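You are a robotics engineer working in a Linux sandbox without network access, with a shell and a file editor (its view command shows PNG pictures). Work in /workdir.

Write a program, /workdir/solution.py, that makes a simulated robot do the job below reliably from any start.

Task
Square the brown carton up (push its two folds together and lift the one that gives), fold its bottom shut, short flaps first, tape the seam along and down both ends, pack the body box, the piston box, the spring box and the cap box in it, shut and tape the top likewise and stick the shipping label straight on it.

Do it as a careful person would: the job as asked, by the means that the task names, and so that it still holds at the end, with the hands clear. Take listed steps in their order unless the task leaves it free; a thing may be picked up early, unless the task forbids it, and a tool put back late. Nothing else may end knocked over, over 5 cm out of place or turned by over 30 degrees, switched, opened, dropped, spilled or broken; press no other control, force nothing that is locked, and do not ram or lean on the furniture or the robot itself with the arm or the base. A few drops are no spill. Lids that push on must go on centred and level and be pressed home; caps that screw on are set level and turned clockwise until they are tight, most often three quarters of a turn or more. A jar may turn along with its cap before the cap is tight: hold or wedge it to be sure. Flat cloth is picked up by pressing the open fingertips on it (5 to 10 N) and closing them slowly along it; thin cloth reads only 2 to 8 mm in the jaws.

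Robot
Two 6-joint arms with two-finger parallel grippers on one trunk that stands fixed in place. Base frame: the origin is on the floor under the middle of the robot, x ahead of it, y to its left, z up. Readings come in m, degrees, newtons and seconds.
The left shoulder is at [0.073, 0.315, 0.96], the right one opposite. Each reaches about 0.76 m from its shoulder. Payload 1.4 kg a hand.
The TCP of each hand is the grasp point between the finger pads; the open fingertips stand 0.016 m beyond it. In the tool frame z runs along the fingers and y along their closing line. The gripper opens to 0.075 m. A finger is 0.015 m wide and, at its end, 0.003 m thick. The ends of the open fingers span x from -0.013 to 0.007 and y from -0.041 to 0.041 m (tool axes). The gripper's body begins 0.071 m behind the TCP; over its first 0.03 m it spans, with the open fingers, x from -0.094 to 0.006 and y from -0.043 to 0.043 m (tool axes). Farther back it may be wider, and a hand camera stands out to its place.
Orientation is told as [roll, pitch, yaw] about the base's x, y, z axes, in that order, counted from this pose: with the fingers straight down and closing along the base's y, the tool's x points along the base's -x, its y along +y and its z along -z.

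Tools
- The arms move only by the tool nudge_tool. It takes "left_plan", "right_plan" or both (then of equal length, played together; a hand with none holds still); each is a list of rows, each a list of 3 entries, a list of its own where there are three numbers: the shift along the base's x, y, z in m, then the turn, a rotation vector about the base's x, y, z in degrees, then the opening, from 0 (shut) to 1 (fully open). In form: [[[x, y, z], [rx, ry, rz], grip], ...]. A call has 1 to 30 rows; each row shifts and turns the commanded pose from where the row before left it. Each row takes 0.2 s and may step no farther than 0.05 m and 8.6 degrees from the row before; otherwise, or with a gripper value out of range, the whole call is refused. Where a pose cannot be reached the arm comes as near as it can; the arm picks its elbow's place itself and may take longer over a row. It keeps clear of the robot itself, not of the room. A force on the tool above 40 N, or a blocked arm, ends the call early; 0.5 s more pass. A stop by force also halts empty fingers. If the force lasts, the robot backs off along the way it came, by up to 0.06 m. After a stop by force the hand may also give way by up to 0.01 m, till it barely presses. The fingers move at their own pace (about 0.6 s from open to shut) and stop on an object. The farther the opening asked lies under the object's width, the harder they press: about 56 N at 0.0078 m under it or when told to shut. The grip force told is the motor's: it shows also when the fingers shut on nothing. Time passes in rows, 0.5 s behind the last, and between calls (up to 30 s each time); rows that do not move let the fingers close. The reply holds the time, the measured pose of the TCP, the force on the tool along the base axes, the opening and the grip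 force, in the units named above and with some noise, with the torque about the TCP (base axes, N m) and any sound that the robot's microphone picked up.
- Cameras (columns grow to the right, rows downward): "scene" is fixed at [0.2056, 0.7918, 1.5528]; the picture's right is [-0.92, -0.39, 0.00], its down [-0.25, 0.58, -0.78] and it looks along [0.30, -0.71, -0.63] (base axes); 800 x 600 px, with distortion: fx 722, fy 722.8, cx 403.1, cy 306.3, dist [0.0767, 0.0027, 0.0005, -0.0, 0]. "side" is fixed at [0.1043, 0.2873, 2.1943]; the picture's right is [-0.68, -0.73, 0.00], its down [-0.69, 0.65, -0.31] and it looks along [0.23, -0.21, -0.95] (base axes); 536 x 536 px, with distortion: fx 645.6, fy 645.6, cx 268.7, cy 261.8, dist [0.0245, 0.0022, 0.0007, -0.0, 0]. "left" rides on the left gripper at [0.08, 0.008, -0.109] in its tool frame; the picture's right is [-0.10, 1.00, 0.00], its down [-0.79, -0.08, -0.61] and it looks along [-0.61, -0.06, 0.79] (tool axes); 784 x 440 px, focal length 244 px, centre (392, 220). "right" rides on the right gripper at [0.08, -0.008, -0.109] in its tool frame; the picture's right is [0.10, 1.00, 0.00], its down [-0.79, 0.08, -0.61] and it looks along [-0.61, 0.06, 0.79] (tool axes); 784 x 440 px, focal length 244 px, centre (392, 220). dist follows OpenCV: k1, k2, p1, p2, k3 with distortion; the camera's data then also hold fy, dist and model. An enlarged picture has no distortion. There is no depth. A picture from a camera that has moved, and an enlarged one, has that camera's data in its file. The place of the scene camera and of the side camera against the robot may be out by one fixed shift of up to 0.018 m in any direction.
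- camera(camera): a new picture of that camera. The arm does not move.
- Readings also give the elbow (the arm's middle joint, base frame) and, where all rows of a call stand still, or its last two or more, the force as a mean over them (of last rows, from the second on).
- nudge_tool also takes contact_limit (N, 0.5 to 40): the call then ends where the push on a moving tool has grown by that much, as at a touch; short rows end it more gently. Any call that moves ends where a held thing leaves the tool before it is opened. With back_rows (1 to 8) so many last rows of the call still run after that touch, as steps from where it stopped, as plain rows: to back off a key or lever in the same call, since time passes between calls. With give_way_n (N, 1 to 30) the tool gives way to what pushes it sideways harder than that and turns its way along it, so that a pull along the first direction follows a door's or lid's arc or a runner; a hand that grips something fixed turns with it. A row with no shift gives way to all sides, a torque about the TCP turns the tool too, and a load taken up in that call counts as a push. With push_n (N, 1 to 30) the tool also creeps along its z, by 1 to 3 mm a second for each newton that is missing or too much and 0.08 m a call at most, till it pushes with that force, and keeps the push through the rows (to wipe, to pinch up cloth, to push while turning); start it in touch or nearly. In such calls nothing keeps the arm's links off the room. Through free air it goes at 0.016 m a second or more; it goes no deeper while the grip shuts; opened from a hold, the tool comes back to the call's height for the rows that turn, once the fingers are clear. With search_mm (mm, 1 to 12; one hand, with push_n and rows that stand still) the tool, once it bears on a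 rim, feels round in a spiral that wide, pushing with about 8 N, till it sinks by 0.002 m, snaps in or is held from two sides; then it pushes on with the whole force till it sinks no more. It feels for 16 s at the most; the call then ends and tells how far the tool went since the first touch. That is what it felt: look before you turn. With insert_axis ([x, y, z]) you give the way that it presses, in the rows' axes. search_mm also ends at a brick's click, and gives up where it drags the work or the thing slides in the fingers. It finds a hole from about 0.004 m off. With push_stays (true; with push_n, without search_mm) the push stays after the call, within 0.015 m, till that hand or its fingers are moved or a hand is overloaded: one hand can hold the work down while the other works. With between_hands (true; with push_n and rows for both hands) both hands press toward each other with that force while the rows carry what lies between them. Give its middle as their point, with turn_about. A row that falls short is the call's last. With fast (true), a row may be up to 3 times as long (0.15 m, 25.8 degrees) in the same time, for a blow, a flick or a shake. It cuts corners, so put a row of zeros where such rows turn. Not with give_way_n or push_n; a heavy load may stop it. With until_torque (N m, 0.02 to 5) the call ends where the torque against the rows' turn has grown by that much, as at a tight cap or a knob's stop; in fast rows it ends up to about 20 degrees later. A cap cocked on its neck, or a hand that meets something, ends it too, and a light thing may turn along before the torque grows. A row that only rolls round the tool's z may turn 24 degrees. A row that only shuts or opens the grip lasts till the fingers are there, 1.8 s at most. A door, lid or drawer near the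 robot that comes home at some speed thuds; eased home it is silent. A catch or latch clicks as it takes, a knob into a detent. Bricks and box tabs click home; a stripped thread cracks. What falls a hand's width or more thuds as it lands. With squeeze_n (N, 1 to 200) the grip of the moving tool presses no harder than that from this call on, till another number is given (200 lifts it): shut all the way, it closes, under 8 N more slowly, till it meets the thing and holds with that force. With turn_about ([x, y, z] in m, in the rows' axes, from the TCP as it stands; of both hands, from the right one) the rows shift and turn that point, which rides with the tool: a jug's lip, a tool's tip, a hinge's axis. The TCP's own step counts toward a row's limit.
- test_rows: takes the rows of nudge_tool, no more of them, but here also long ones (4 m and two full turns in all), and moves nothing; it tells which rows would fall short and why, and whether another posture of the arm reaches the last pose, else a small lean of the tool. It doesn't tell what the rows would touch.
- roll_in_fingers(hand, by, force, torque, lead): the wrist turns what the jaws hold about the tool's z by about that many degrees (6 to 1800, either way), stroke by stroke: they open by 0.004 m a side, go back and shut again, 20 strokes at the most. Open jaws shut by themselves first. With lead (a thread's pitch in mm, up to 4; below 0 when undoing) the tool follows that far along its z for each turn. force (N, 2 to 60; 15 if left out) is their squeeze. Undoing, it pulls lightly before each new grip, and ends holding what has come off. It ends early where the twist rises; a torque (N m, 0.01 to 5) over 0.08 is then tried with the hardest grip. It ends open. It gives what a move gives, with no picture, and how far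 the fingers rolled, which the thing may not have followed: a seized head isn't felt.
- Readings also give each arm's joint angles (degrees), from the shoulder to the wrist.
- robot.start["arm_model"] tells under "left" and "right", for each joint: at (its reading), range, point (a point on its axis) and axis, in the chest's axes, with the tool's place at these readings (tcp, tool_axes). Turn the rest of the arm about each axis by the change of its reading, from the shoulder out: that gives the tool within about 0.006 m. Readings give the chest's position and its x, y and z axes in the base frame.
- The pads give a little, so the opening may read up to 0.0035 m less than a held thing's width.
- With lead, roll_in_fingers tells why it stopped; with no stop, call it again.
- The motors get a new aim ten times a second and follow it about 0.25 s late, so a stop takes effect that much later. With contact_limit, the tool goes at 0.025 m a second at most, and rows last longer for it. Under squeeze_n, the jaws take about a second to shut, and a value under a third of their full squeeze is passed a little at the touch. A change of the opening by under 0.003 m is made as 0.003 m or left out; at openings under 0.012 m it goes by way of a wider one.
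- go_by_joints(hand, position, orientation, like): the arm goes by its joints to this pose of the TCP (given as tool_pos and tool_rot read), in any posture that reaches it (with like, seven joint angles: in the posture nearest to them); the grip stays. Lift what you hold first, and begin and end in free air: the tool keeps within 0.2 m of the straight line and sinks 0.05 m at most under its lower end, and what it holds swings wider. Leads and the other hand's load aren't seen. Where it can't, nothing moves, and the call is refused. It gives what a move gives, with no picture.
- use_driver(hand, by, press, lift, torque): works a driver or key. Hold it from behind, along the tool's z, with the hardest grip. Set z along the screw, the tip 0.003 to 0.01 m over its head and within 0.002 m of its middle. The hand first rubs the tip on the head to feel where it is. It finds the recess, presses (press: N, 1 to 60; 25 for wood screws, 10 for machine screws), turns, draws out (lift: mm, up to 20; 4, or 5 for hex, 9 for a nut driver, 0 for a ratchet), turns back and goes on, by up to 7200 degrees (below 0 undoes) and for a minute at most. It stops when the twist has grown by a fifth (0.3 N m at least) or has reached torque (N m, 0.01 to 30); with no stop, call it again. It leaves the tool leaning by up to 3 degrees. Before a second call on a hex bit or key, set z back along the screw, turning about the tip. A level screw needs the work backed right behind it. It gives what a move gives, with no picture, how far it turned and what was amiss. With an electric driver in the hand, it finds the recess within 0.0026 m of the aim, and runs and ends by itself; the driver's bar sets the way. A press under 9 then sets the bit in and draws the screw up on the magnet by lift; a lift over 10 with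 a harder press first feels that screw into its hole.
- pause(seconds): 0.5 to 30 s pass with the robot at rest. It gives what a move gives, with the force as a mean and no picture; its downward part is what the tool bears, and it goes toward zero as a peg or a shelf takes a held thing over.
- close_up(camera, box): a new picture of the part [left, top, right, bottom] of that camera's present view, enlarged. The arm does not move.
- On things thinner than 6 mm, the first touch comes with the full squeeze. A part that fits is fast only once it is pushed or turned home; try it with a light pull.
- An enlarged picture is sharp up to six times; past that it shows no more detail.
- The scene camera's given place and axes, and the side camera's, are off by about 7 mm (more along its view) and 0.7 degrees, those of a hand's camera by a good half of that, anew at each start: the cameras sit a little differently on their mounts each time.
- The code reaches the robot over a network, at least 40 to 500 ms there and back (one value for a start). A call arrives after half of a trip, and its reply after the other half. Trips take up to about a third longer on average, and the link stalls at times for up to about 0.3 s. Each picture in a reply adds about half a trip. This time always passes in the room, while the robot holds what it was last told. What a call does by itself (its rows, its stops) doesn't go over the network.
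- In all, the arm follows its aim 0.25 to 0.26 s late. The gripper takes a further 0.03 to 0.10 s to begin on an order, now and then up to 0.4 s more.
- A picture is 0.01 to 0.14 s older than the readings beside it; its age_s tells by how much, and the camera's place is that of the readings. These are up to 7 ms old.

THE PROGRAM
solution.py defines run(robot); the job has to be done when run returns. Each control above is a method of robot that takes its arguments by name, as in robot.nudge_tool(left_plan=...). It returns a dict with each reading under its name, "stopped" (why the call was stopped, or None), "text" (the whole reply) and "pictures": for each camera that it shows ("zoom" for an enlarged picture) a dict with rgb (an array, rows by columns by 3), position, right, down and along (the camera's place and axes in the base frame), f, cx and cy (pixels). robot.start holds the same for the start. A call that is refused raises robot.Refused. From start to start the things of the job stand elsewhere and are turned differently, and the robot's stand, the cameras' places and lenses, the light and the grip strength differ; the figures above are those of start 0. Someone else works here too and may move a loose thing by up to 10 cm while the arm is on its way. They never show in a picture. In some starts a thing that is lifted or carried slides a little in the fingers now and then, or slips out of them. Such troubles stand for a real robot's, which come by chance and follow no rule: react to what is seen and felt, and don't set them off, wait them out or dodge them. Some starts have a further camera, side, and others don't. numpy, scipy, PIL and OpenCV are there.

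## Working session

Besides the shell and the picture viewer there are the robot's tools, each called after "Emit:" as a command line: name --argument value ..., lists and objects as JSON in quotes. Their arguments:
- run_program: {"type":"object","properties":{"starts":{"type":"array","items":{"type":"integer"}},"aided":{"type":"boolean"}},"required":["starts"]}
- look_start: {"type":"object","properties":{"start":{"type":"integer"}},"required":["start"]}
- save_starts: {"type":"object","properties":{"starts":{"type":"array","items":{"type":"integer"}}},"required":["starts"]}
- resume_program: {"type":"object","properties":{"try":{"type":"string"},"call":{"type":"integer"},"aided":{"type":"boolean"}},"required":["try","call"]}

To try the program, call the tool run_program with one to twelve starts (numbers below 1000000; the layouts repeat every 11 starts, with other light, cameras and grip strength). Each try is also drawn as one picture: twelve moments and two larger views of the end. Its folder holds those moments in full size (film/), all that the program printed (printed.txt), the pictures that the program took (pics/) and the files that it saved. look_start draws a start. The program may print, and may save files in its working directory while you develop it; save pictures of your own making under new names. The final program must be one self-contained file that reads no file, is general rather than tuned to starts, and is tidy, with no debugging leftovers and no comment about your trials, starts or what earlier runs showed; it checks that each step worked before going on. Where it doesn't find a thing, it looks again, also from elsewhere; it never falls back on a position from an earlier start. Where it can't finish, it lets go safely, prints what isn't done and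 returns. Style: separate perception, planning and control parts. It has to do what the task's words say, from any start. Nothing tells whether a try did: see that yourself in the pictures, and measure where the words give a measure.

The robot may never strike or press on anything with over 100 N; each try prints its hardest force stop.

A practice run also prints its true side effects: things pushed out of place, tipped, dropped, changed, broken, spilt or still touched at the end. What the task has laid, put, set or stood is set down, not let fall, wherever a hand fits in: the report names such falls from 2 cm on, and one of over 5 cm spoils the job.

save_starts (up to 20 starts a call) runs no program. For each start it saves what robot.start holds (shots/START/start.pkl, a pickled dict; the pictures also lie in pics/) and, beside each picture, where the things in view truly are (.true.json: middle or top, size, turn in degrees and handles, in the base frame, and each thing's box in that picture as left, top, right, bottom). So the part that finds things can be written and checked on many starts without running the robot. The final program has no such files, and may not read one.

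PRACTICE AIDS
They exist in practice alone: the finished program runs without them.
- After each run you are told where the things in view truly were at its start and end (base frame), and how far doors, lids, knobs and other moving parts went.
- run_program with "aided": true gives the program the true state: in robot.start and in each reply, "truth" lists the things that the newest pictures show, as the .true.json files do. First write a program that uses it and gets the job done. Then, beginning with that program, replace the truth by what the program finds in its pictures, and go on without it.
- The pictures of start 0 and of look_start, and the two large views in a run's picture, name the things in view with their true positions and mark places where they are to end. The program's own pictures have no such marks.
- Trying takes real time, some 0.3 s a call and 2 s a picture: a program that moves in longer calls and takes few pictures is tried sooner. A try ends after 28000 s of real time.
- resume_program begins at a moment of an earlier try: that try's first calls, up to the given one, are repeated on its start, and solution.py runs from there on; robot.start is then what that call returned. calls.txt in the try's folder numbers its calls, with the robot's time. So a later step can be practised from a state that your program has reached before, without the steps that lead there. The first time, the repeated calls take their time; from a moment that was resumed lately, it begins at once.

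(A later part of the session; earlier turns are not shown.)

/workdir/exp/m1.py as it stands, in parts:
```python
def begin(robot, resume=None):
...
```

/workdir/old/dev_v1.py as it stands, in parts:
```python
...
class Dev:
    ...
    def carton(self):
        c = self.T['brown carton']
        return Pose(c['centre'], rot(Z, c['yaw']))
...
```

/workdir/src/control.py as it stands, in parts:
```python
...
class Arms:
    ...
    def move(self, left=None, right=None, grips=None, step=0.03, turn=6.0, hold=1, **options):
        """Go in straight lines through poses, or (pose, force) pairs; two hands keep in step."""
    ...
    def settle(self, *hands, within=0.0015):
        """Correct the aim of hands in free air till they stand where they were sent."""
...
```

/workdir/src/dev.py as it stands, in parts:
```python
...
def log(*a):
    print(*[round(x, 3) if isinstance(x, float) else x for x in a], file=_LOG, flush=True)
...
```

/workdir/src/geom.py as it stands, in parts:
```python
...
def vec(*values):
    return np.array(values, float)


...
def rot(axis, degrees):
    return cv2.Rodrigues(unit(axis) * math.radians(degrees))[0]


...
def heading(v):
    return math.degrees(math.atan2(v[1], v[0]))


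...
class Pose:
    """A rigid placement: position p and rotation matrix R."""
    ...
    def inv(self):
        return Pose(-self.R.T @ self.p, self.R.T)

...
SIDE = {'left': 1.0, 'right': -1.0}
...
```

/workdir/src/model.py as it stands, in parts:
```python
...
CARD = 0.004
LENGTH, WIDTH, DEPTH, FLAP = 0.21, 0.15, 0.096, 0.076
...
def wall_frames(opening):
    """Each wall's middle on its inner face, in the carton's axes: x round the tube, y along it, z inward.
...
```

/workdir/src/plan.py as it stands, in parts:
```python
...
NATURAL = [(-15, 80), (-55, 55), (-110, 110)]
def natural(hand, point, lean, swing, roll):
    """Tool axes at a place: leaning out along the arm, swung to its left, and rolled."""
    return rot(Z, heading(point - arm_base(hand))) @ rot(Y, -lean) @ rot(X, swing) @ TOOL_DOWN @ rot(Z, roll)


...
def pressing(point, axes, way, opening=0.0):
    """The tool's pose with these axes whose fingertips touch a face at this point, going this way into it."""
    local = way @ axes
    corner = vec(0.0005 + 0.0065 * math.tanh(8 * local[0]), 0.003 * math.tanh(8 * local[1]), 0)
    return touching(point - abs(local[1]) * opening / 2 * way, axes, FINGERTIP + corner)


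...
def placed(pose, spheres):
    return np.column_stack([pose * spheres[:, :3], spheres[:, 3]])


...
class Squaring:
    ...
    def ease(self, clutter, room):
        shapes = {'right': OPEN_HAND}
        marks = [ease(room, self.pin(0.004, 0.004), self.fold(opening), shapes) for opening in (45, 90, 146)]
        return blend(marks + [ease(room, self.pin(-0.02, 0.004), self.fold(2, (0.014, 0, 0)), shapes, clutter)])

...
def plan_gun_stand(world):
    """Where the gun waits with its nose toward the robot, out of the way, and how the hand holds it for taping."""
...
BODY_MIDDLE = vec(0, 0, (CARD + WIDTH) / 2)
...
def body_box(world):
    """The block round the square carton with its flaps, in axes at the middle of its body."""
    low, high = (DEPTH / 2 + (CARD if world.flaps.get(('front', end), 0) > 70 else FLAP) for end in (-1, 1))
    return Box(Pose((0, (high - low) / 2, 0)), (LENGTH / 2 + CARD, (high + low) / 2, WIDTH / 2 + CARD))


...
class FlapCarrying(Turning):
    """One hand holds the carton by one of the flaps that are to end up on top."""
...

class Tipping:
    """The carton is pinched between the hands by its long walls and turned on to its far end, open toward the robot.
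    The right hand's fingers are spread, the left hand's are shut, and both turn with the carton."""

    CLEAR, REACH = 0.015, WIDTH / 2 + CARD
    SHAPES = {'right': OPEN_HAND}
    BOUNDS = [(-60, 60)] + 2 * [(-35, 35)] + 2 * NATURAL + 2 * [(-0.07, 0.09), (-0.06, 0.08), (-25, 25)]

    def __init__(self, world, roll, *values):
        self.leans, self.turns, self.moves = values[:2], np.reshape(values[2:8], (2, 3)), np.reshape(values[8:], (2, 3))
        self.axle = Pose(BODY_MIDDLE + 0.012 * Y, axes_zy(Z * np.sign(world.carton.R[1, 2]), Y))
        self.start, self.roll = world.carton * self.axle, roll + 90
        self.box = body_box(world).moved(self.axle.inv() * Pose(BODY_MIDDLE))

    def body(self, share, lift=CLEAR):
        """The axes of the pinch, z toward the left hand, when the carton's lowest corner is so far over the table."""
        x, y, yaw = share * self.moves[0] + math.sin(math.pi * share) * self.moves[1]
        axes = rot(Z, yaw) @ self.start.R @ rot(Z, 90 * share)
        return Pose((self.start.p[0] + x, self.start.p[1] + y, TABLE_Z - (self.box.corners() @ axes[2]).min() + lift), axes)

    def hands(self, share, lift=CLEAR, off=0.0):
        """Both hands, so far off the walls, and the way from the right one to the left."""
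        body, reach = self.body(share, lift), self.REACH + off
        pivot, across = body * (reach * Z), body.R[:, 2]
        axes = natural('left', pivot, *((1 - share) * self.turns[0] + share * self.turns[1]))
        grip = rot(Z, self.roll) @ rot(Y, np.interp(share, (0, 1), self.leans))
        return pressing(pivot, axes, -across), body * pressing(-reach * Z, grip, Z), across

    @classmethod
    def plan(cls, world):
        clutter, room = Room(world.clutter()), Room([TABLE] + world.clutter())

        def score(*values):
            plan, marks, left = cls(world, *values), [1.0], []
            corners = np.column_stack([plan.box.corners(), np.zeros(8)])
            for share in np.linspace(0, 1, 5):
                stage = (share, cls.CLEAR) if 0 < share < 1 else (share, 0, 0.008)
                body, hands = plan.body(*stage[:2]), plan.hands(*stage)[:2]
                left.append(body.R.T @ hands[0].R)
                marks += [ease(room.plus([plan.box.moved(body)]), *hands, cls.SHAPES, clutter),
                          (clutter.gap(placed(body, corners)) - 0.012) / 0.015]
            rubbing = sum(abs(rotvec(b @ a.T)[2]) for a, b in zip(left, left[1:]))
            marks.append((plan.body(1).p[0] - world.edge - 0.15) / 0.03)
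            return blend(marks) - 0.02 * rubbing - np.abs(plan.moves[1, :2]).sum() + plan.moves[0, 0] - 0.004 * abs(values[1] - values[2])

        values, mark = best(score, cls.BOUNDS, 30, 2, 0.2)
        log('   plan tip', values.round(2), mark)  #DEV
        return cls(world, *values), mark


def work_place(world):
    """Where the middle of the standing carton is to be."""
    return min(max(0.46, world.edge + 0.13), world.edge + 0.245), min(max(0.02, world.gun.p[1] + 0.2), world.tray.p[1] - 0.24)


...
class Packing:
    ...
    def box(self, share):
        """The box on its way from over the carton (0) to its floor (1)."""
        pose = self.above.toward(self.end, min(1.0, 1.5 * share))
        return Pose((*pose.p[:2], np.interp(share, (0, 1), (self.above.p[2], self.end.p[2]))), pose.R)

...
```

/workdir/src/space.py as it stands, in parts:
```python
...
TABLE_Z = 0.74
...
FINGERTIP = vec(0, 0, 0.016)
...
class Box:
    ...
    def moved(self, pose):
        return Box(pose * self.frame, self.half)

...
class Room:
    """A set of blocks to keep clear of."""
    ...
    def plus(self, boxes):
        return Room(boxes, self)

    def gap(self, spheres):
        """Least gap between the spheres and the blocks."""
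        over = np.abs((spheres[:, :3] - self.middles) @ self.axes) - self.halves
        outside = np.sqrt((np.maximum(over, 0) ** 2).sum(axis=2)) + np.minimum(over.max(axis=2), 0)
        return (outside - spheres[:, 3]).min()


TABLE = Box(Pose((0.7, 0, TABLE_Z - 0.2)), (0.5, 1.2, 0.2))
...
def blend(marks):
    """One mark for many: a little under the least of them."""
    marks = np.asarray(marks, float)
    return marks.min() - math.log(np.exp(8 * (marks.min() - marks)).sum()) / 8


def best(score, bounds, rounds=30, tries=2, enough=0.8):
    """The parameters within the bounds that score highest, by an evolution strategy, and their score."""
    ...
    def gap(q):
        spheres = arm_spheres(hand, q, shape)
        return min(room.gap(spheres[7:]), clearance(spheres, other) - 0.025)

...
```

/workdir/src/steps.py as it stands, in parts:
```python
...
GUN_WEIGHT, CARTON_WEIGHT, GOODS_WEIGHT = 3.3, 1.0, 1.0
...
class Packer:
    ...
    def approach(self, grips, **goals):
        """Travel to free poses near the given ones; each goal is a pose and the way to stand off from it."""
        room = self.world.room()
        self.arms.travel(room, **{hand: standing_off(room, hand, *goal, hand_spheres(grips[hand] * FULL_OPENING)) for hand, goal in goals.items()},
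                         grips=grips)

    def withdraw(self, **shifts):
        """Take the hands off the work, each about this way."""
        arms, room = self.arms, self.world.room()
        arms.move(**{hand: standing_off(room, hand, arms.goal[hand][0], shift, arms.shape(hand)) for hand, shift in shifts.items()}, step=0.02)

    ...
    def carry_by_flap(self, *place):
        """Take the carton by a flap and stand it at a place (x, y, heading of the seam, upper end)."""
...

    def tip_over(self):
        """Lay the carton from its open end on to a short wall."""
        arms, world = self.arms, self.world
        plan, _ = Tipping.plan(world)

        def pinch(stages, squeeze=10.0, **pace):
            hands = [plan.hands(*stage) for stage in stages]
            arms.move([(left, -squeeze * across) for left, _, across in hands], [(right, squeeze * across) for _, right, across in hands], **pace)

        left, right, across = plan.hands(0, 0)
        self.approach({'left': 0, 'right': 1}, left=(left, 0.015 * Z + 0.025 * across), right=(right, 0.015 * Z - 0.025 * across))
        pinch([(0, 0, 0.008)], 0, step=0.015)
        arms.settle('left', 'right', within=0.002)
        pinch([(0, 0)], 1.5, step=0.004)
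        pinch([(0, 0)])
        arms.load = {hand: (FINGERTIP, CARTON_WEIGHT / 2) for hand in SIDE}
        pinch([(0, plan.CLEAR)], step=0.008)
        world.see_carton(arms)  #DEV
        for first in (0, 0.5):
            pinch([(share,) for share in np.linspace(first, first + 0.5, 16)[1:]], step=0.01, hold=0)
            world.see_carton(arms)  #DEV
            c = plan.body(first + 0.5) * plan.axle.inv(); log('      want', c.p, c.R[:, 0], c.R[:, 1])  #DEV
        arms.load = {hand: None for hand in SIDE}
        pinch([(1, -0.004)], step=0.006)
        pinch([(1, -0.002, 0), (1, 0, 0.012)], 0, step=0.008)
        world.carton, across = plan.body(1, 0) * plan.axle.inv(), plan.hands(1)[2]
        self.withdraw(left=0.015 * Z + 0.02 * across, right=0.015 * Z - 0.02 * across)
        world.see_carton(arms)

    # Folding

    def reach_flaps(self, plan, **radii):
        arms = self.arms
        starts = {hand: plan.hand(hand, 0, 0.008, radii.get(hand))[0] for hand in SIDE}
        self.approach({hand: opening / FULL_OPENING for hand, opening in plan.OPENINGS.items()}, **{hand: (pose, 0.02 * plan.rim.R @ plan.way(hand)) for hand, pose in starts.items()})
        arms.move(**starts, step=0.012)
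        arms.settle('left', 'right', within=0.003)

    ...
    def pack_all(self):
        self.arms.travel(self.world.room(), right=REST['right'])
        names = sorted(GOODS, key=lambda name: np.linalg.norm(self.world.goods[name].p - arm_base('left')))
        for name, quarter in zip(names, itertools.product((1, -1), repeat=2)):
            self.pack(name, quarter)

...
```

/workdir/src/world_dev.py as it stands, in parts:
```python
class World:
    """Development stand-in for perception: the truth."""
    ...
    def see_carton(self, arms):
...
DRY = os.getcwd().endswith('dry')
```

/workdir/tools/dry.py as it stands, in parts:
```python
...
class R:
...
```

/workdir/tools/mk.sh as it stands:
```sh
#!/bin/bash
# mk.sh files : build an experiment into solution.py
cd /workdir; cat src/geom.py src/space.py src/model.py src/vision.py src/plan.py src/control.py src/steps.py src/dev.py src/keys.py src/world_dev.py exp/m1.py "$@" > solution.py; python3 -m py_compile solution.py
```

View /workdir/runs/042_start5/film.png

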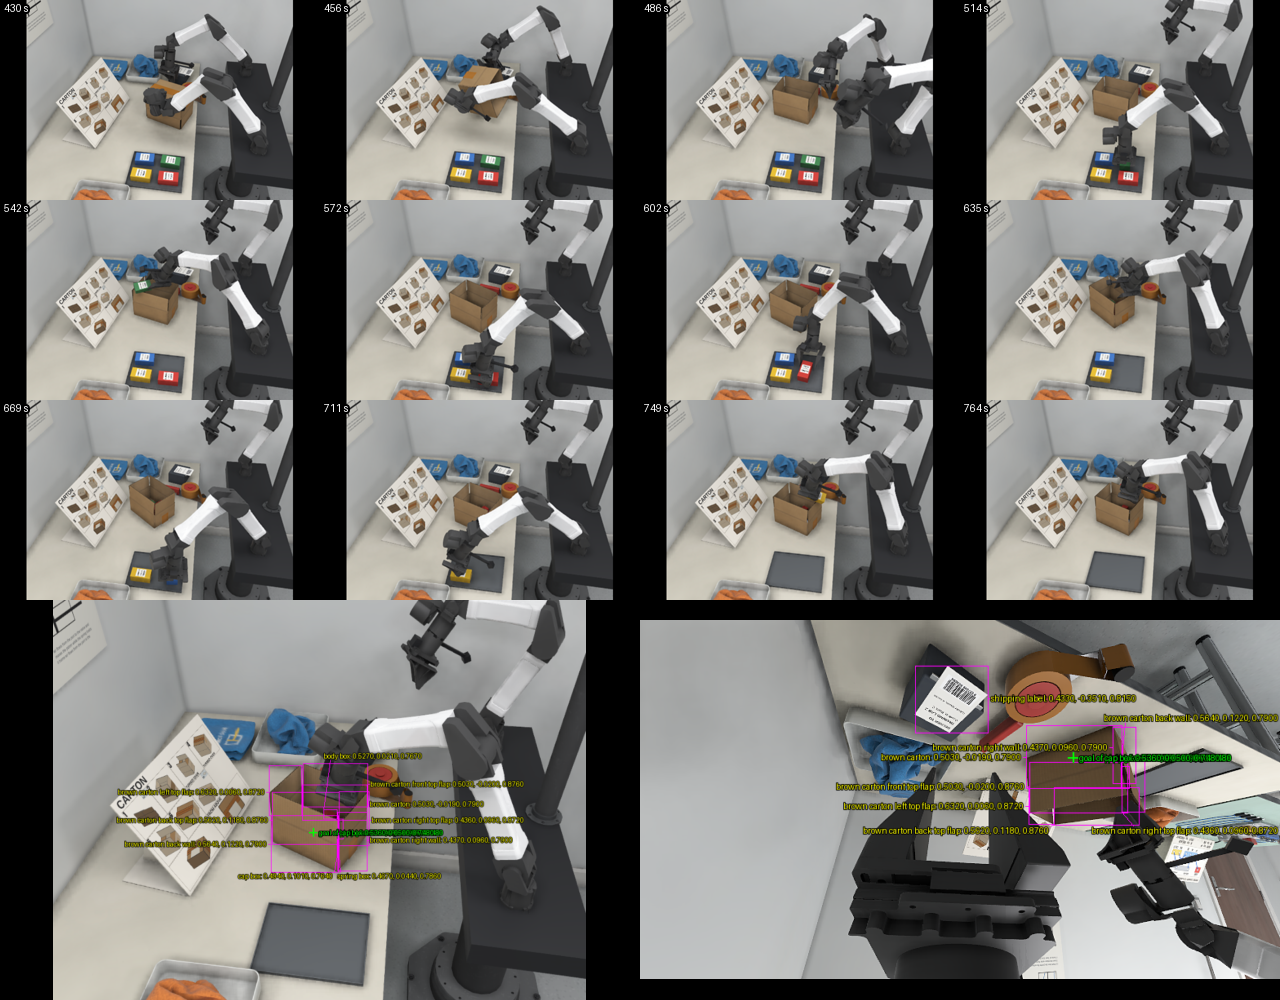

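```bash
cd /workdir
cat src/space.py | sed -n 1,188p; cat src/model.py src/world_dev.py
```

```text
# ---------------------------------------------------------------------------
# Planning: room for the arms
# ---------------------------------------------------------------------------

TABLE_Z = 0.74
FULL_OPENING = 0.075
FINGERTIP = vec(0, 0, 0.016)

# Spheres (x, y, z in the tool's axes, radius) that stand for one shut finger and for the rest of the hand.
FINGER_SPHERES = np.array([
    [0.0005, 0.001, 0.010, 0.006], [-0.005, 0.001, -0.002, 0.010], [-0.007, 0.003, -0.023, 0.013], [-0.027, 0.003, -0.025, 0.010],
    [-0.008, 0.011, -0.052, 0.015], [-0.040, 0.010, -0.046, 0.014], [-0.063, 0.012, -0.056, 0.013], [-0.084, 0.013, -0.063, 0.012]])
PALM_SPHERES = np.array([
    [-0.012, 0.026, -0.078, 0.020], [-0.012, -0.026, -0.078, 0.020], [-0.076, 0.026, -0.078, 0.020],
    [-0.076, -0.026, -0.078, 0.020], [-0.046, 0, -0.098, 0.042], [-0.044, 0, -0.135, 0.034],
    [0.010, 0, -0.123, 0.012], [0.048, 0, -0.123, 0.012], [0.087, 0, -0.121, 0.023]])
LINK_SHARES = np.array([(1 - s) * np.eye(4)[i] + s * np.eye(4)[i + 1]
                        for i, n in enumerate((5, 6, 2)) for s in np.linspace(0, 1, n + 1)[1:]])
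LINKS = len(LINK_SHARES) + 1
FINGERS = slice(LINKS + len(PALM_SPHERES), LINKS + len(PALM_SPHERES) + 2 * len(FINGER_SPHERES))
KNUCKLES = FINGERS.start + np.flatnonzero(np.tile(FINGER_SPHERES[:, 2] < -0.02, 2))


class Box:
    """A block in the room: its middle and axes, and its half sizes."""

    def __init__(self, frame, half):
        self.frame, self.half = frame, np.array(half, float)

    def moved(self, pose):
        return Box(pose * self.frame, self.half)

    def corners(self):
        return self.frame * (self.half * np.array([(x, y, z) for x in (-1, 1) for y in (-1, 1) for z in (-1, 1)]))


class Room:
    """A set of blocks to keep clear of."""

    def __init__(self, boxes, base=None):
        parts = [np.array(part) for part in zip(*[([box.frame.p], box.frame.R, [box.half]) for box in boxes])]
        if base is not None:
            parts = [np.concatenate(pair) for pair in zip(parts, (base.middles, base.axes, base.halves))]
        self.middles, self.axes, self.halves = parts

    def plus(self, boxes):
        return Room(boxes, self)

    def gap(self, spheres):
        """Least gap between the spheres and the blocks."""
        over = np.abs((spheres[:, :3] - self.middles) @ self.axes) - self.halves
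        outside = np.sqrt((np.maximum(over, 0) ** 2).sum(axis=2)) + np.minimum(over.max(axis=2), 0)
        return (outside - spheres[:, 3]).min()


TABLE = Box(Pose((0.7, 0, TABLE_Z - 0.2)), (0.5, 1.2, 0.2))
TRUNK = [Box(Pose((0, 0, 0.70)), (0.13, 0.44, 0.225)), Box(Pose((-0.02, 0, 1.4)), (0.07, 0.07, 0.5))]


def hand_spheres(opening=0.0, held=None):
    """The hand at this opening (m), with the spheres of what it holds, in the tool's axes."""
    finger = FINGER_SPHERES + (0, opening / 2, 0, 0)
    return np.vstack([PALM_SPHERES, finger, finger * (1, -1, 1, 1)] + ([] if held is None else [held]))


SHUT_HAND, OPEN_HAND = hand_spheres(), hand_spheres(FULL_OPENING)


def arm_spheres(hand, q, shape=SHUT_HAND):
    """Spheres (x, y, z, radius) that stand for the arm and its hand at these joint angles."""
    tool, points, axes = chain(hand, q)
    spheres = np.empty((LINKS + len(shape), 4))
    spheres[:LINKS - 1, :3], spheres[:LINKS, 3] = LINK_SHARES @ points[1:5], 0.044
    spheres[LINKS - 1, :3] = points[4] + 0.048 * SIDE[hand] * axes[4]
    spheres[LINKS:, :3], spheres[LINKS:, 3] = tool * shape[:, :3], shape[:, 3]
    return spheres


def clearance(a, b):
    """Least gap between two sets of spheres."""
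    return (np.sqrt(((a[:, None, :3] - b[None, :, :3]) ** 2).sum(axis=2)) - a[:, None, 3] - b[None, :, 3]).min()


def ease(room, left=None, right=None, shapes=None, fingers=None):
    """How freely the arms stand at these poses: 1 is ample, 0 is just enough.

    The fingers, which are meant to touch the work, are only kept clear of the room `fingers`."""
    marks, arms = [], []
    for hand, pose in (('left', left), ('right', right)):
        if pose is not None:
            q, margin = inverse(hand, pose)
            spheres = arm_spheres(hand, q, (shapes or {}).get(hand, SHUT_HAND))
            marks += [(margin - 4) / 14, (room.gap(spheres[7:FINGERS.start]) - 0.005) / 0.025,
                      (room.gap(spheres[KNUCKLES]) + 0.001) / 0.008]
            if len(spheres) > FINGERS.stop and fingers is not None:
                marks.append((fingers.gap(spheres[FINGERS.stop:]) - 0.005) / 0.02)
            if fingers is not None:
                marks.append(fingers.gap(spheres[FINGERS]) / 0.015)
            spheres[FINGERS, 3] -= 0.008
            arms.append(spheres)
    if len(arms) == 2:
        marks.append((clearance(*arms) - 0.035) / 0.04)
    return blend(marks)


def blend(marks):
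    """One mark for many: a little under the least of them."""
    marks = np.asarray(marks, float)
    return marks.min() - math.log(np.exp(8 * (marks.min() - marks)).sum()) / 8


def best(score, bounds, rounds=30, tries=2, enough=0.8):
    """The parameters within the bounds that score highest, by an evolution strategy, and their score."""
    low, high = np.array(bounds, float).T
    chance, count = np.random.default_rng(0), 12 + 3 * len(low)
    weights = np.log(count // 3 + 0.5) - np.log(np.arange(count // 3) + 1)
    weights /= weights.sum()
    top, top_mark = None, -np.inf
    for _ in range(tries):
        middle, spread = np.full(len(low), 0.5), np.eye(len(low)) * 0.09
        for k in range(rounds):
            trials = middle + chance.normal(size=(count * (1 if k else 3), len(low))) @ np.linalg.cholesky(spread).T
            trials = np.clip(trials, 0, 1)
            marks = np.array([score(*(low + trial * (high - low))) for trial in trials])
            order = np.argsort(-marks)[:len(weights)]
            if marks[order[0]] > top_mark:
                top, top_mark = trials[order[0]], marks[order[0]]
            steps = trials[order] - middle
            middle, spread = middle + weights @ steps, 0.65 * spread + 0.35 * (steps.T * weights) @ steps
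            if k > 4 and marks[order[0]] - marks[order[-1]] < 0.015:
                break
        if top_mark > enough:
            break
    return low + top * (high - low), top_mark


def standing_off(room, hand, pose, shift, shape=SHUT_HAND):
    """A free pose for the hand, as near as may be to this pose shifted."""
    def score(*values):
        free = ease(room, **{hand: nudged(pose.shifted(shift), values)}, shapes={hand: shape}, fingers=room)
        return blend([free, 0.5]) - 15 * np.linalg.norm(values[:3]) - 0.02 * np.linalg.norm(values[3:])

    values, mark = best(score, [(-0.025, 0.025)] * 3 + [(-15, 15)] * 3, 10, 1)
    return nudged(pose.shifted(shift), values if mark > score(*[0] * 6) else [0] * 6)


def sweep(stations, step=7.0):
    """Joint angles along straight lines between these, no farther apart than the step."""
    out = [stations[0]]
    for a, b in zip(stations, stations[1:]):
        n = max(1, math.ceil(np.abs((b - a) * (1.5, 1.5, 1.3, 1, 1, 0.7)).max() / step))
        out += [a + (b - a) * (i + 1) / n for i in range(n)]
    return out


def route(hand, start, goal, room, shape, other):
    """Joint angles for a way through free air past the room and the other arm's spheres, and its least gap."""
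    def gap(q):
        spheres = arm_spheres(hand, q, shape)
        return min(room.gap(spheres[7:]), clearance(spheres, other) - 0.025)

    ends = [inverse(hand, pose)[0] for pose in (start, goal)]
    slack = [max(0.0, 0.025 - gap(q)) for q in ends]

    def least(stations):
        way = sweep(stations)
        spare = [max(s * max(0.0, 1 - np.abs(q - end).max() / 14) for s, end in zip(slack, ends)) for q in way]
        return min(gap(q) + s for q, s in zip(way, spare))

    def detour(*p):
        vias = [inverse(hand, Pose(pose.p + p[i:i + 3], pose.toward(far, p[i + 3]).R))
                for pose, far, i in ((start, goal, 0), (goal, start, 4))]
        return [ends[0], vias[0][0], vias[1][0], ends[1]], min(vias[0][1], vias[1][1])

    def score(*p):
        stations, margin = detour(*p)
        if margin < -10:
            return margin / 14 - 5
        return blend([(margin - 4) / 8, least(stations) / 0.02, 1.4]) - 5e-4 * np.abs(np.diff(stations, axis=0)).sum()

    stations = ends
    if least(stations) < 0.02:
        values, _ = best(score, [(-0.14, 0.1), (-0.16, 0.16), (-0.02, 0.2), (0, 0.5)] * 2, 8, 2, 0.4)
        if detour(*values)[1] > 2:
            stations = max(stations, detour(*values)[0], key=least)
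    return sweep(stations), least(stations)


# ---------------------------------------------------------------------------
# The things of the job
# ---------------------------------------------------------------------------

CARD = 0.004
LENGTH, WIDTH, DEPTH, FLAP = 0.21, 0.15, 0.096, 0.076
SHORT_INSET, SHORT_GAP = 0.004, 0.003
GOODS = {'body box': 'red', 'piston box': 'green', 'spring box': 'yellow', 'cap box': 'blue'}
GOODS_HALF = vec(0.024, 0.044, 0.017)


def wall_frames(opening):
    """Each wall's middle on its inner face, in the carton's axes: x round the tube, y along it, z inward.

    The carton's axes lie in the middle of its front wall, whose bottom flap is at -y and whose inside faces +z."""
    up = vec(math.cos(math.radians(opening)), 0, math.sin(math.radians(opening)))
    a, b = vec(-LENGTH / 2, 0, CARD / 2), vec(LENGTH / 2, 0, CARD / 2)
    return {'front': Pose((a + b) / 2), 'right': Pose(b + WIDTH / 2 * up, rot(Y, -opening)),
            'back': Pose((a + b) / 2 + WIDTH * up, rot(Y, 180)), 'left': Pose(a + WIDTH / 2 * up, rot(Y, 180 - opening))}


def carton_boxes(pose, opening, flaps):
    """The walls and flaps as blocks. `flaps` gives the inward fold of each (wall, end); the bottom end is -1."""
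    boxes = {}
    for wall, frame in wall_frames(opening).items():
        short = wall in ('left', 'right')
        half_span, half_depth = (WIDTH if short else LENGTH) / 2, DEPTH / 2 - SHORT_INSET * short
        frame = pose * frame
        boxes[wall] = Box(frame * Pose((0, 0, -CARD / 2)), (half_span, half_depth, CARD / 2))
        for end in (-1, 1):
            hinge = frame * Pose((0, end * half_depth, 0), rot(X, end * flaps.get((wall, end), 0.0)))
            boxes[wall, end] = Box(hinge * Pose((0, end * FLAP / 2, -CARD / 2)), (half_span - SHORT_GAP * short, FLAP / 2, CARD / 2))
    return boxes


TRAY_HALF = vec(0.095, 0.125, 0.0055)
FEEDER_HALF = vec(0.06, 0.059, 0.0375)
LABEL_HALF = vec(0.038, 0.057, 0.0003)
GUN_HEIGHT = 0.029
ROLL, ROLLER, HANDLE = vec(0.03, 0.008, 0), vec(0.142, -0.052, 0), vec(-0.093, -0.015, 0)


def gun_boxes(pose):
    """The tape gun as blocks. Its axes: x from the handle to the nose, z along the axle of the roll."""
    roll = [Box(Pose(ROLL, rot(Z, angle)), (0.052, 0.030, GUN_HEIGHT)) for angle in (0, 60, 120)]
    nose = Box(Pose((0.115, -0.032, 0), rot(Z, -35)), (0.045, 0.015, GUN_HEIGHT))
    return [box.moved(pose) for box in roll + [nose, Box(Pose(HANDLE), (0.0625, 0.011, 0.017))]]


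class World:
    """Development stand-in for perception: the truth."""
    GUN = {0: (0.595, -0.225, 0), 7: (0.467, -0.293, 0), 9: (0.535, -0.29, 0)}
    OFFSETS = {5: ([0, 0, -.35, .95, -.3, .5], [.4, .3, 0, -.9, .65, -1.7]), 3: ([.5, -.3, .5, .4, 1.3, 1], [.3, -.6, .8, -2.3, -1.2, -1.8])}

    def __init__(self, n):
        L = dict(_LAYOUT[n % 11]); L.setdefault('grey goods tray', {'centre': np.mean([L[k]['centre'] for k in GOODS], 0) - (0, 0, 0.017), 'yaw': -90}); P = lambda k: Pose(L[k]['centre'], rot(Z, L[k]['yaw']))
        self.n = n
        self.tray, self.label = P('grey goods tray'), P('shipping label')
        self.goods = {k: P(k) for k in GOODS}
        self.gun = P('red tape gun') if 'red tape gun' in L else Pose((*self.GUN[n % 11][:2], 0.769), rot(Z, self.GUN[n % 11][2]))
        self.carton, self.opening, self.flaps = P('brown carton'), 2.0, {}
        self.edge = self.tray.p[0] - 0.16; self.gun_home = self.gun

    def fixtures(self):
        x, y = self.tray.p[0], self.label.p[1]
        board = Box(Pose((x + 0.25, self.tray.p[1] - 0.30, TABLE_Z), rot(Y, 25)) * Pose((0.05, 0, 0.18)), (0.05, 0.26, 0.19))
        return TRUNK + [board, Box(self.tray, TRAY_HALF), Box(self.label * Pose((0, 0.013, -0.0375)), FEEDER_HALF + (0, 0.013, 0)),
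                        Box(Pose((x + 0.215, self.tray.p[1] - 0.645 - 0.15, TABLE_Z)), (0.125, 0.15, 0.08)), Box(Pose((0.5, y - 0.22 - 0.2, 1.0)), (1, 0.2, 1))]

    def clutter(self, gun=True):
        return self.fixtures() + [Box(pose, GOODS_HALF) for pose in self.goods.values()] + (gun_boxes(self.gun) if gun and self.gun else [])

    def carton_boxes(self):
        return list(carton_boxes(self.carton, self.opening, self.flaps).values())

    def room(self, gun=True):
        return Room([TABLE] + self.clutter(gun) + self.carton_boxes())

    def see_gun(self, arms):
        for cam in ('side', 'scene', 'right'):
            F = {t['name']: t for t in arms.robot.camera(camera=cam).get('truth') or []}
            if DRY: return
            if 'red tape gun' in F:
                t = F['red tape gun']; log('   gun', t['centre'], t['yaw'], t['tilt'], 'expected', self.gun and self.gun.p, self.gun and round(heading(self.gun.R[:, 0])))
                if self.gun: self.gun = Pose(t['centre'], rot(Z, t['yaw']))
                return

    def standing(self):
        return abs(self.carton.R[2, 1]) > 0.7

    def see_goods(self, arms):
        F = {t['name']: t for t in arms.robot.camera(camera='side').get('truth') or []}
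        if DRY: return
        for k in GOODS:
            if k in F:
                t = F[k]
                if k in self.goods and np.linalg.norm(self.goods[k].p - t['centre']) > 0.0005: log('   goods', k, t['centre'], t['yaw'], t['tilt'])
                self.goods[k] = Pose(t['centre'], rot(Z, t['yaw']))

    def see_carton(self, arms):
        r = arms.robot.camera(camera='side')
        if DRY: self.opening = 90 if self.opening > 2 or arms.goal["left"][1][2] < -10 else 2; return
        F = {t['name'].replace('brown carton ', ''): t for t in r['truth']}
        if 'left wall' in T: self.opening = T['left wall']['now']
        if 'left wall' not in F and 'back wall' in F: self.opening = 180 - F['back wall']['now']
        for w in ('front', 'back', 'left', 'right'):
            for e, name in ((-1, 'bottom'), (1, 'top')):
                if '%s %s flap' % (w, name) in T: self.flaps[w, e] = T['%s %s flap' % (w, name)]['now']
        B = carton_boxes(Pose(), self.opening, self.flaps); a, b = [], []
        for k, box in B.items():
            name = 'brown carton' if k == 'front' else k + ' wall' if isinstance(k, str) else '%s %s flap' % (k[0], 'top' if k[1] > 0 else 'bottom')
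            if name in F: a.append(box.frame.p); b.append(F[name]['centre'])
        a, b = np.array(a), np.array(b)
        u, _, v = np.linalg.svd((b - b.mean(0)).T @ (a - a.mean(0))); R = u @ np.diag([1, 1, np.linalg.det(u @ v)]) @ v
        self.carton = Pose(b.mean(0) - R @ a.mean(0), R)
        log('   carton', self.carton.p, 'x', R[:, 0].round(2), 'y', R[:, 1].round(2), 'open %.0f' % self.opening, ' '.join('%s%s=%.0f' % (w.replace('back', 'k')[0], 'bt'[e > 0], v) for (w, e), v in sorted(self.flaps.items(), key=lambda i: i[0][::-1]) if abs(v) > 1.5), 'n', len(a), 'fit %.4f' % np.abs(self.carton * a - b).max())
DRY = os.getcwd().endswith('dry')
```

```bash
cd /workdir; python3 - <<'E'
s=open('src/plan.py').read()
a=s.index('class Tipping:'); b=s.index('def work_place')
s=s[:a]+'''class Tipping:
    """Both hands pinch the long walls at the near end and lift it. The carton swivels between the fingertips,
    rolls over the far edge of its flaps and comes to lie on its far end, open toward the robot."""

    PIVOT, REACH = vec(-0.07, 0, -0.006), WIDTH / 2 + CARD
    STRUT = vec(LENGTH / 2 + CARD, 0, -DEPTH / 2 - FLAP) - PIVOT
    CREST = math.degrees(math.atan2(STRUT[0], -STRUT[2]))
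    BOUNDS = 4 * NATURAL + [(-0.06, 0.06), (-0.06, 0.08), (-25, 25)]

    def __init__(self, world, *values):
        self.turns, self.move = np.reshape(values[:12], (2, 2, 3)), np.array(values[12:])
        along = world.carton.R[:, 0] * np.sign(world.carton.R[0, 0])
        self.start = Pose(world.carton * BODY_MIDDLE, rot(Z, heading(along))) * Pose(self.PIVOT)
        self.carton = self.start.inv() * world.carton
        self.box = body_box(world).moved(self.carton * Pose(BODY_MIDDLE))

    def body(self, tilt, lift=0.0):
        """The axes at the pivot, y toward the left hand, when the carton is tilted so far."""
        x, y, yaw = min(1.0, tilt / self.CREST) * self.move
        strut, turn = rot(Y, tilt) @ self.STRUT, rot(Z, yaw) @ self.start.R
        place = vec(*self.start.p[:2] + (x, y), TABLE_Z - strut[2] + lift) + max(0.0, -strut[0]) * turn[:, 0]
        return Pose(place, turn @ rot(Y, tilt))

    def hands(self, tilt, lift=0.0, off=0.0):
        """Both hands, so far off the walls, and the way from the right one to the left."""
        body, poses = self.body(tilt, lift), []
        for (hand, side), (first, last) in zip(SIDE.items(), self.turns):
            point = body * (side * (self.REACH + off) * Y)
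            poses.append(pressing(point, natural(hand, point, *(first + tilt / 90 * (last - first))), -side * body.R[:, 1]))
        return *poses, body.R[:, 1]

    @classmethod
    def plan(cls, world):
        clutter, room = Room(world.clutter()), Room([TABLE] + world.clutter())

        def score(*values):
            plan, marks = cls(world, *values), [1.0]
            corners = np.column_stack([plan.box.corners(), np.zeros(8)])
            for tilt, off in ((0, 0.012), (0, 0), (28, 0), (cls.CREST, 0), (90, 0), (90, 0.012)):
                body, (left, right, across) = plan.body(tilt), plan.hands(tilt, 0, off)
                marks += [ease(room.plus([plan.box.moved(body)]), left, right, None, clutter),
                          (clutter.gap(placed(body, corners)) - 0.012) / 0.015, -3 * left.R[:, 2] @ across, 3 * right.R[:, 2] @ across]
            marks += [(clutter.gap(placed(plan.body(cls.CREST) * Pose(R=rot(Y, swing)), corners)) - 0.012) / 0.015 for swing in (25, 50)]
            marks.append((plan.body(90).p[0] - world.edge - 0.14) / 0.03)
            return blend(marks) - 0.003 * np.abs(np.diff(plan.turns, axis=1)).sum() - np.abs(plan.move[:2]).sum() - 0.004 * abs(plan.move[2])

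        values, mark = best(score, cls.BOUNDS, 30, 2, 0.4)
        log('   plan tip', values.round(2), mark)  #DEV
        return cls(world, *values), mark


'''+s[b:]
open('src/plan.py','w').write(s)
s=open('src/steps.py').read()
a=s.index('    def tip_over(self):'); b=s.index('    # Folding')
s=s[:a]+'''    def tip_over(self):
        """Lay the carton from its open end on to a short wall."""
        arms, world = self.arms, self.world
        plan, _ = Tipping.plan(world)

        def pinch(stages, squeeze=8.0, **pace):
            hands = [plan.hands(*stage) for stage in stages]
            arms.move([(left, -squeeze * across) for left, _, across in hands], [(right, squeeze * across) for _, right, across in hands], **pace)

        left, right, across = plan.hands(0)
        self.approach({'left': 0, 'right': 0}, left=(left, 0.015 * Z + 0.025 * across), right=(right, 0.015 * Z - 0.025 * across))
        pinch([(0, 0, 0.008)], 0, step=0.015)
        arms.settle('left', 'right', within=0.002)
        pinch([(0,)], 1.5, step=0.004)
        pinch([(0,)])
        arms.load = {hand: (FINGERTIP, CARTON_WEIGHT / 2) for hand in SIDE}
        for first, last, lift in ((0, 30, 0.0), (30, plan.CREST, 0.003), (plan.CREST, 90, 0.003)):
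            pinch([(tilt, lift) for tilt in np.linspace(first, last, 8)[1:]], step=0.01)
            world.see_carton(arms)  #DEV
            c = plan.body(last) * plan.carton; log('      want', c.p, c.R[:, 0], c.R[:, 1])  #DEV
        arms.load = {hand: None for hand in SIDE}
        pinch([(90, -0.005)], step=0.004)
        pinch([(90, -0.003, 0), (90, 0, 0.012)], 0, step=0.008)
        world.carton, across = plan.body(90) * plan.carton, plan.hands(90)[2]
        self.withdraw(left=0.015 * Z + 0.02 * across, right=0.015 * Z - 0.02 * across)
        world.see_carton(arms)

'''+s[b:]
open('src/steps.py','w').write(s)
E
cat > exp/a8.py <<'E'
def run(robot):
    P, arms, world, cp = begin(robot, ('039_start5', 'taped'))
    try:
        P.tip_over(); cp('over')
        assert DRY or abs(world.carton.R[2, 0]) > 0.98
        P.carry_by_flap(0.44, 0.06, 76, 1); cp('placed')
        assert DRY or np.linalg.norm((world.carton * BODY_MIDDLE)[:2] - (0.44, 0.06)) < 0.03
        P.pack_all(); cp('packed')
    except (Failed, AssertionError) as e:
        log('!! FAILED', e)
E
tools/mk.sh exp/a8.py; python3 tools/dry.py 5 | cut -c1-170; grep "plan \|want" tmp/dry/log.txt | cut -c1-200 | head -6; head -14 tmp/dry/log.txt | cut -c1-150
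```

```text
   !! body 328 leave_goods left -0.007
   !! body 329 leave_goods left -0.007
   !! body 366 leave_goods left -0.001
   !! body 367 leave_goods left -0.001
   !! body 405 leave_goods left -0.007
   !! body 406 leave_goods left -0.007
start 5 calls 189 t 285
   plan tip [ 34.83 -39.69 -83.13  32.9  -38.84 -85.84  60.39  27.47  66.37  60.02  27.07  66.43   0.    -0.    -0.07] 0.978
      want [ 0.45  -0.062  0.902] [ 0.814 -0.297 -0.5  ] [-0.47   0.171 -0.866]
      want [ 0.431 -0.055  0.899] [ 0.517 -0.189 -0.835] [-0.784  0.287 -0.551]
      want [ 0.507 -0.083  0.849] [ 0. -0. -1.] [-0.939  0.343 -0.   ]
   plan flap carry [ -0.04  -28.195   0.034  -0.08    0.025   0.043   5.747] [((0, 'left', 'back', -1), 0.21), ((180, 'right', 'back', 1), -0.75)]
   plan pack piston box (1, 1) [ -0.03   14.034   0.051   0.031   7.555  -6.      6.      0.004  -0.022 -19.594 -18.193   4.851] -0.027
   plan tip [ 34.83 -39.69 -83.13  32.9  -38.84 -85.84  60.39  27.47  66.37  60.02  27.07  66.43   0.    -0.    -0.07] 0.978
261 approach t5 L 452 149 869 e -1 2 -9/1 1 1 F 0 -0 -1 w0 | R 368 -79 872 e -5 1 -5/0 1 0 F 2 0 -0 w0
262 pinch t6 L 447 130 866 e 0 -1 3/0 -1 0 F 0 -0 -1 w0 | R 381 -63 859 e 2 1 -3/-0 0 -0 F 2 0 -0 w0
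263 settle t7 L 447 131 860 e -0 1 -3/-0 1 -0 F 0 -0 -1 w0 | R 376 -65 865 e -2 -1 3/0 -0 0 F 2 0 -0 w0
264 settle t7 L 447 130 866 e 0 -1 3/0 -1 0 F 0 -0 -1 w0 | R 381 -63 859 e 2 1 -3/-0 0 -0 F 2 0 -0 w0
265 settle t8 L 447 131 860 e -0 1 -3/-0 1 -0 F 0 -0 -1 w0 | R 376 -65 865 e -2 -1 3/0 -0 0 F 2 0 -0 w0
266 pinch t9 L 439 117 862 e -5 -6 -1/-1 1 -1 F 0 -0 -1 w0 | R 383 -53 860 e 2 3 -2/-0 0 -0 F 2 0 -0 w0
267 pinch t10 L 424 100 869 e -21 -23 6/-5 4 -4 F 0 -0 -1 w0 | R 390 -43 873 e 8 13 11/2 -3 1 F 2 0 -0 w0
268 pinch t13 L 428 100 955 e -17 -23 18/-4 2 -3 F 0 -0 -1 w0 | R 389 -43 960 e 7 14 25/2 -5 1 F 2 0 -0 w0
      want [ 0.45  -0.062  0.902] [ 0.814 -0.297 -0.5  ] [-0.47   0.171 -0.866]
270 pinch t15 L 428 100 982 e -18 -23 19/-4 2 -3 F 0 -0 -1 w0 | R 388 -43 986 e 6 13 24/2 -5 1 F 2 0 -0 w0
      want [ 0.431 -0.055  0.899] [ 0.517 -0.189 -0.835] [-0.784  0.287 -0.551]
272 pinch t19 L 534 48 934 e -23 -34 6/-4 4 -4 F 0 -0 -1 w0 | R 501 -81 941 e 3 18 14/2 -3 2 F 2 0 -0 w0
      want [ 0.507 -0.083  0.849] [ 0. -0. -1.] [-0.939  0.343 -0.   ]
```

```bash
cd /workdir; cat tools/off.py; cat tmp/q3.py | head -30; cat src/dev.py | sed -n 1,89p
```

```text
import os
os.makedirs('/workdir/tmp/dry',exist_ok=True); os.chdir('/workdir/tmp/dry')
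exec(''.join(open('/workdir/src/%s.py' % n).read() for n in ('geom','space','model','vision','plan','control','steps','dev','keys','world_dev')))
def log(*a): print(*[round(x,3) if isinstance(x,float) else x for x in a],flush=True)
def explain(room,left=None,right=None,shapes=None,fingers=None):
    o=[];A=[]
    for hand,pose in (('left',left),('right',right)):
        if pose is not None:
            q,m=inverse(hand,pose); s=arm_spheres(hand,q,(shapes or {}).get(hand,SHUT_HAND)); A.append(s)
            k=int(np.argmin([room.gap(s[i:i+1]) for i in range(7,FINGERS.start)]))+7
            o.append('%s q%s m%.0f room%.0f(%d)%s'%(hand[0],q.round().astype(int).tolist(),m,1000*room.gap(s[7:FINGERS.start]),k-LINKS,'' if fingers is None else ' fing%.0f'%(1000*fingers.gap(s[FINGERS]))))
    print('     ',' | '.join(o),'arms%.0f'%(1000*clearance(*A)) if len(A)==2 else '')
exec(open('/workdir/tools/off.py').read())
import time
for n in range(11):
  w=World(n); print(n,'tray',w.tray.p[:2],'gun',w.gun.p[:2],'label',w.label.p[:2])
for n,x,y,seam in ((5,0.45,0.08,70),(5,0.45,0.03,78)):
  world=World(n); world.flaps={(w,-1):90 for w in wall_frames(90)}; world.opening=90; world.gun=None
  world.carton=standing_pose(x,y,seam,1); print(x,y,seam); t=time.time()
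  ShortFolding.plan(world,133)
  for name,qu in zip(GOODS,((1,1),(1,-1),(-1,1),(-1,-1))):
    plan,m=Packing.plan(world,name,qu)
    others = [Box(pose, GOODS_HALF) for other, pose in world.goods.items() if other != name]
    sides = Room([Box(box.frame * Pose(-0.05 * Z), box.half + 0.05 * Z) for key, box in carton_boxes(world.carton, 90, world.flaps).items() if key[1] != -1] + others)
    q=inverse('left',plan.box(1)*plan.grasp)[0]
    sp=arm_spheres('left',q,plan.SHAPE); print('      ',q.round(),inverse('left',plan.box(0)*plan.grasp)[0].round(),sorted([(round(1000*sides.gap(sp[i:i+1])),i-LINKS) for i in range(7,len(sp))])[:5])
    g=plan_goods_grasp(world,name,plan.hold); print('      direct',g)
    if g[1]<0.2: plan_goods_turn(world,name,plan.hold)
    world.goods[name]=plan.rest
  print(time.time()-t)

# ---- development helpers ----
from PIL import Image
import pickle, time, sys, os
np.set_printoptions(precision=3, suppress=True, linewidth=170)
_LOG = open('log.txt', 'w')
T = {}
_N = [0]
def log(*a):
    print(*[round(x, 3) if isinstance(x, float) else x for x in a], file=_LOG, flush=True)
def truth(r):
    T.update({t['name'].replace('brown carton ', ''): t for t in r.get('truth') or []})
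class Counted:
    def __init__(self, robot, n=0):
        self._r = robot; self.start = robot.start; self.Refused = robot.Refused; _N[0] = n; truth(robot.start)
    def __getattr__(self, name):
        def call(**kw):
            r = getattr(self._r, name)(**kw); _N[0] += 1; truth(r); return r
        return call
def angles():
    t = T
    if 'brown carton' in t:
        log('      ', ' '.join('%s=%.0f' % (''.join(w[0] for w in n.replace('back', 'k').split()[:2]), t[n]['now']) for n in sorted(t, key=lambda n: n.split()[1:2]) if 'now' in t[n] and (abs(t[n]['now']) > 1.5) and n not in ('back wall', 'right wall')), '|', *[t['brown carton'][k] for k in ('centre', 'yaw', 'tilt')])
QUIET = [False]; WORLD = []
def trace(arms, ways):
    r = arms.reading
    f = lambda v, k=1: ' '.join('%.0f' % (k * x) for x in v)
    out = []
    for h, way in ways.items():
        P, W = arms.pose(h), forward(h, way[-1][0])
        out.append('%s %s e %s/%s F %s w%.0f' % (h[0].upper(), f(P.p, 1000), f(P.p - W.p, 1000), f(rotvec(P.R @ W.R.T)), f(r[h + '_force']), 1000 * r[h + '_width']))
        m = min(inverse(h, forward(h, q))[1] for q, _ in way)
        if m < 2: log('   !! margin', _N[0], h, round(m, 1), way[-1][0].round())
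    if not QUIET[0]: log(_N[0], sys._getframe(3).f_code.co_name[:8], 't%.0f' % r['clock'], ' | '.join(out))
    extra = [l[:150] for l in r['text'].split('\n') if l and not l.startswith(('left_', 'right_', 'chest', 'clock', 'left joints', 'right joints', 'stops so far'))]
    if extra or r['stopped']:
        log('   !! STOP' if r['stopped'] else '   !', _N[0], (r['stopped'] or '')[:110], extra)
    n = len(next(iter(ways.values())))
    c = min(clearance(*[arm_spheres(h, ways[h][i][0] if h in ways else arms.joints(h), arms.shape(h)) for h in SIDE]) for i in range(n))
    if WORLD and sys._getframe(3).f_code.co_name not in ('steer', 'bend', 'push', 'lift_fold', 'pinch', 'carry_by_flap', 'fold_long_flaps', 'fold_short_flaps'):
        room = WORLD[0].room()
        for h, way in ways.items():
            g = min(room.gap(arm_spheres(h, q, arms.shape(h))[7:FINGERS.start]) for q, _ in way[-1:] + way[::3])
            if g < 0: log('   !! body', _N[0], sys._getframe(3).f_code.co_name, h, round(g, 3))
    if c < 0.02: log('   !! arms', _N[0], round(c, 3))
def seen(arms, reply):
    pass
_CAMS = {}
def project(pic, pts):
    d = np.atleast_2d(pts) - pic['position']; z = d @ pic['along']
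    return np.c_[pic['cx'] + pic['f'] * (d @ pic['right']) / z, pic['cy'] + pic['f'] * (d @ pic['down']) / z]
def keep(arms, pic, name):
    Image.fromarray(pic['rgb']).save(name + '.png')
    pickle.dump({'pic': {k: v for k, v in pic.items() if k != 'rgb'}, 'state': {k: v for k, v in arms.reading.items() if k not in ('pictures', 'truth')}, 'truth': dict(T)}, open(name + '.pkl', 'wb'))
def shot(arms, cam, name):
    pic = arms.picture(cam); keep(arms, pic, name); return pic
def zoom(arms, cam, point, radius, name):
    if cam not in _CAMS:
        _CAMS[cam] = (arms.robot.start.get('pictures') or {}).get(cam) or arms.picture(cam)
    pic = _CAMS[cam]
    u, v = project(pic, point)[0]
    s = radius * pic['f'] / np.linalg.norm(point - pic['position'])
    H, W = pic['rgb'].shape[:2]
    sx, sy = min(s * W / H, W / 2), min(s, H / 2)
    u, v = np.clip(u, sx, W - sx), np.clip(v, sy, H - sy)
    keep(arms, arms.picture(cam, [u - sx, v - sy, u + sx, v + sy]), name)
def _pack(v):
    if isinstance(v, Pose): return ('Pose', v.p, v.R)
    if isinstance(v, dict): return {k: _pack(x) for k, x in v.items()}
    if isinstance(v, (tuple, list)): return type(v)(_pack(x) for x in v)
    if type(v).__module__ not in ('builtins', 'numpy') and hasattr(v, '__dict__'): return ('Obj', type(v).__name__, _pack(vars(v)))
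    return v
def _unpack(v):
    if isinstance(v, tuple) and len(v) == 3 and isinstance(v[0], str) and v[0] == 'Pose': return Pose(v[1], v[2])
    if isinstance(v, tuple) and len(v) == 3 and isinstance(v[0], str) and v[0] == 'Obj':
        o = object.__new__(globals()[v[1]]); vars(o).update(_unpack(v[2])); return o
    if isinstance(v, dict): return {k: _unpack(x) for k, x in v.items()}
    if isinstance(v, (tuple, list)): return type(v)(_unpack(x) for x in v)
    return v
def checkpoint(name, arms, state):
    log('== checkpoint', name, 'call', _N[0])
    pickle.dump(_pack({'n': _N[0], 'arms': {k: v for k, v in vars(arms).items() if k not in ('robot', 'reading')}, 'state': state, 'T': dict(T)}), open('cp_%s.pkl' % name, 'wb'))
def restore(run, name, arms):
    S = _unpack(pickle.load(open('/workdir/runs/%s/cp_%s.pkl' % (run, name), 'rb')))
    vars(arms).update(S['arms']); _N[0] = S['n']
    if os.getcwd().endswith('dry'):
        arms.robot._r.P = dict(arms.order); arms.reading = arms.robot._r.reply()
    for k, v in S['T'].items(): T.setdefault(k, v)
    return S['state']
```

```bash
cd /workdir; cat > tmp/q4.py <<'E'
exec(open('/workdir/tools/off.py').read())
import sys
def log(*a): pass
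world=World(5); world.flaps={(w,-1):90 for w in wall_frames(90)}; world.opening=90
world.gun=plan_gun_stand(world)[0]
k=int(sys.argv[1])
for x in ((0.50,0.57)[k],):
  for y in (-0.05,0.02,0.08):
    o=[]
    for h in (-45,-20,5,30):
      R=rot(Z,h)@np.array([[0,0,-1.],[-1,0,0],[0,1,0]]).T
      world.carton=Pose((x,y,TABLE_Z+0.109),R)*Pose(-BODY_MIDDLE)
      p,m=FlapCarrying.plan(world,0.44,0.06,76,1); o.append('%d:%s%.2f'%(h,p.hand_name[0],m))
    print(x,y,*o,flush=True)
E
time (python3 tmp/q4.py 0 & python3 tmp/q4.py 1; wait)
```

```text
0.57 -0.05 -45:r0.86 -20:r0.36 5:l0.60 30:l0.93
0.5 -0.05 -45:r0.25 -20:l0.26 5:l0.32 30:l0.25
0.57 0.02 -45:r0.85 -20:r0.66 5:l0.28 30:l0.92
0.5 0.02 -45:r0.57 -20:l0.25 5:l0.35 30:l0.37
0.57 0.08 -45:r0.84 -20:r0.80 5:l0.35 30:l0.78
0.5 0.08 -45:r0.57 -20:r0.18 5:l0.34 30:l0.41
real	0m35.260s
user	1m8.749s
sys	0m0.064s
```

```bash
cd /workdir; python3 - <<'E'
s=open('src/plan.py').read()
s=s.replace("""    BOUNDS = 4 * NATURAL + [(-0.06, 0.06), (-0.06, 0.08), (-25, 25)]
""","""    BOUNDS = 4 * NATURAL + [(-0.06, 0.1), (-0.06, 0.1), (-35, 10)]
    HANDY = 0.57, 0.0, -42
""")
s=s.replace("""            marks.append((plan.body(90).p[0] - world.edge - 0.14) / 0.03)
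            return blend(marks) - 0.003 * np.abs(np.diff(plan.turns, axis=1)).sum() - np.abs(plan.move[:2]).sum() - 0.004 * abs(plan.move[2])
""","""            awkward = np.abs(np.subtract((*body.p[:2], heading(across) - 90), cls.HANDY)) @ (6, 1, 0.02)
            return blend(marks) - 0.002 * np.abs(np.diff(plan.turns, axis=1)).sum() - awkward
""")
open('src/plan.py','w').write(s)
E
tools/mk.sh exp/a8.py; python3 tools/dry.py 5 | cut -c1-170; grep "plan \|want" tmp/dry/log.txt | cut -c1-200 | head -6
```

```text
   !! body 367 leave_goods left -0.007
   !! body 368 leave_goods left -0.007
   !! body 442 leave_goods left -0.006
   !! body 443 leave_goods left -0.006
start 5 calls 187 t 272
   plan tip [ 46.63 -47.06 -92.01  54.86 -45.54 -97.29  67.73  27.85  67.41  67.94  32.21  74.61   0.06   0.05 -20.37] 0.838
      want [ 0.462 -0.043  0.902] [ 0.744 -0.444 -0.5  ] [-0.429  0.256 -0.866]
      want [ 0.458 -0.01   0.899] [ 0.419 -0.357 -0.835] [-0.636  0.541 -0.551]
      want [ 0.52  -0.062  0.849] [ 0. -0. -1.] [-0.762  0.648 -0.   ]
   plan flap carry [  0.001 -41.127   0.032  -0.      0.001   0.062  17.761] [((0, 'left', 'back', -1), 0.15), ((180, 'right', 'left', 1), 0.87)]
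   plan pack piston box (1, 1) [-0.03  22.39   0.05   0.031 14.    -5.73   2.541 -0.011  0.04  -2.643 -1.222 -1.169] 0.508
```

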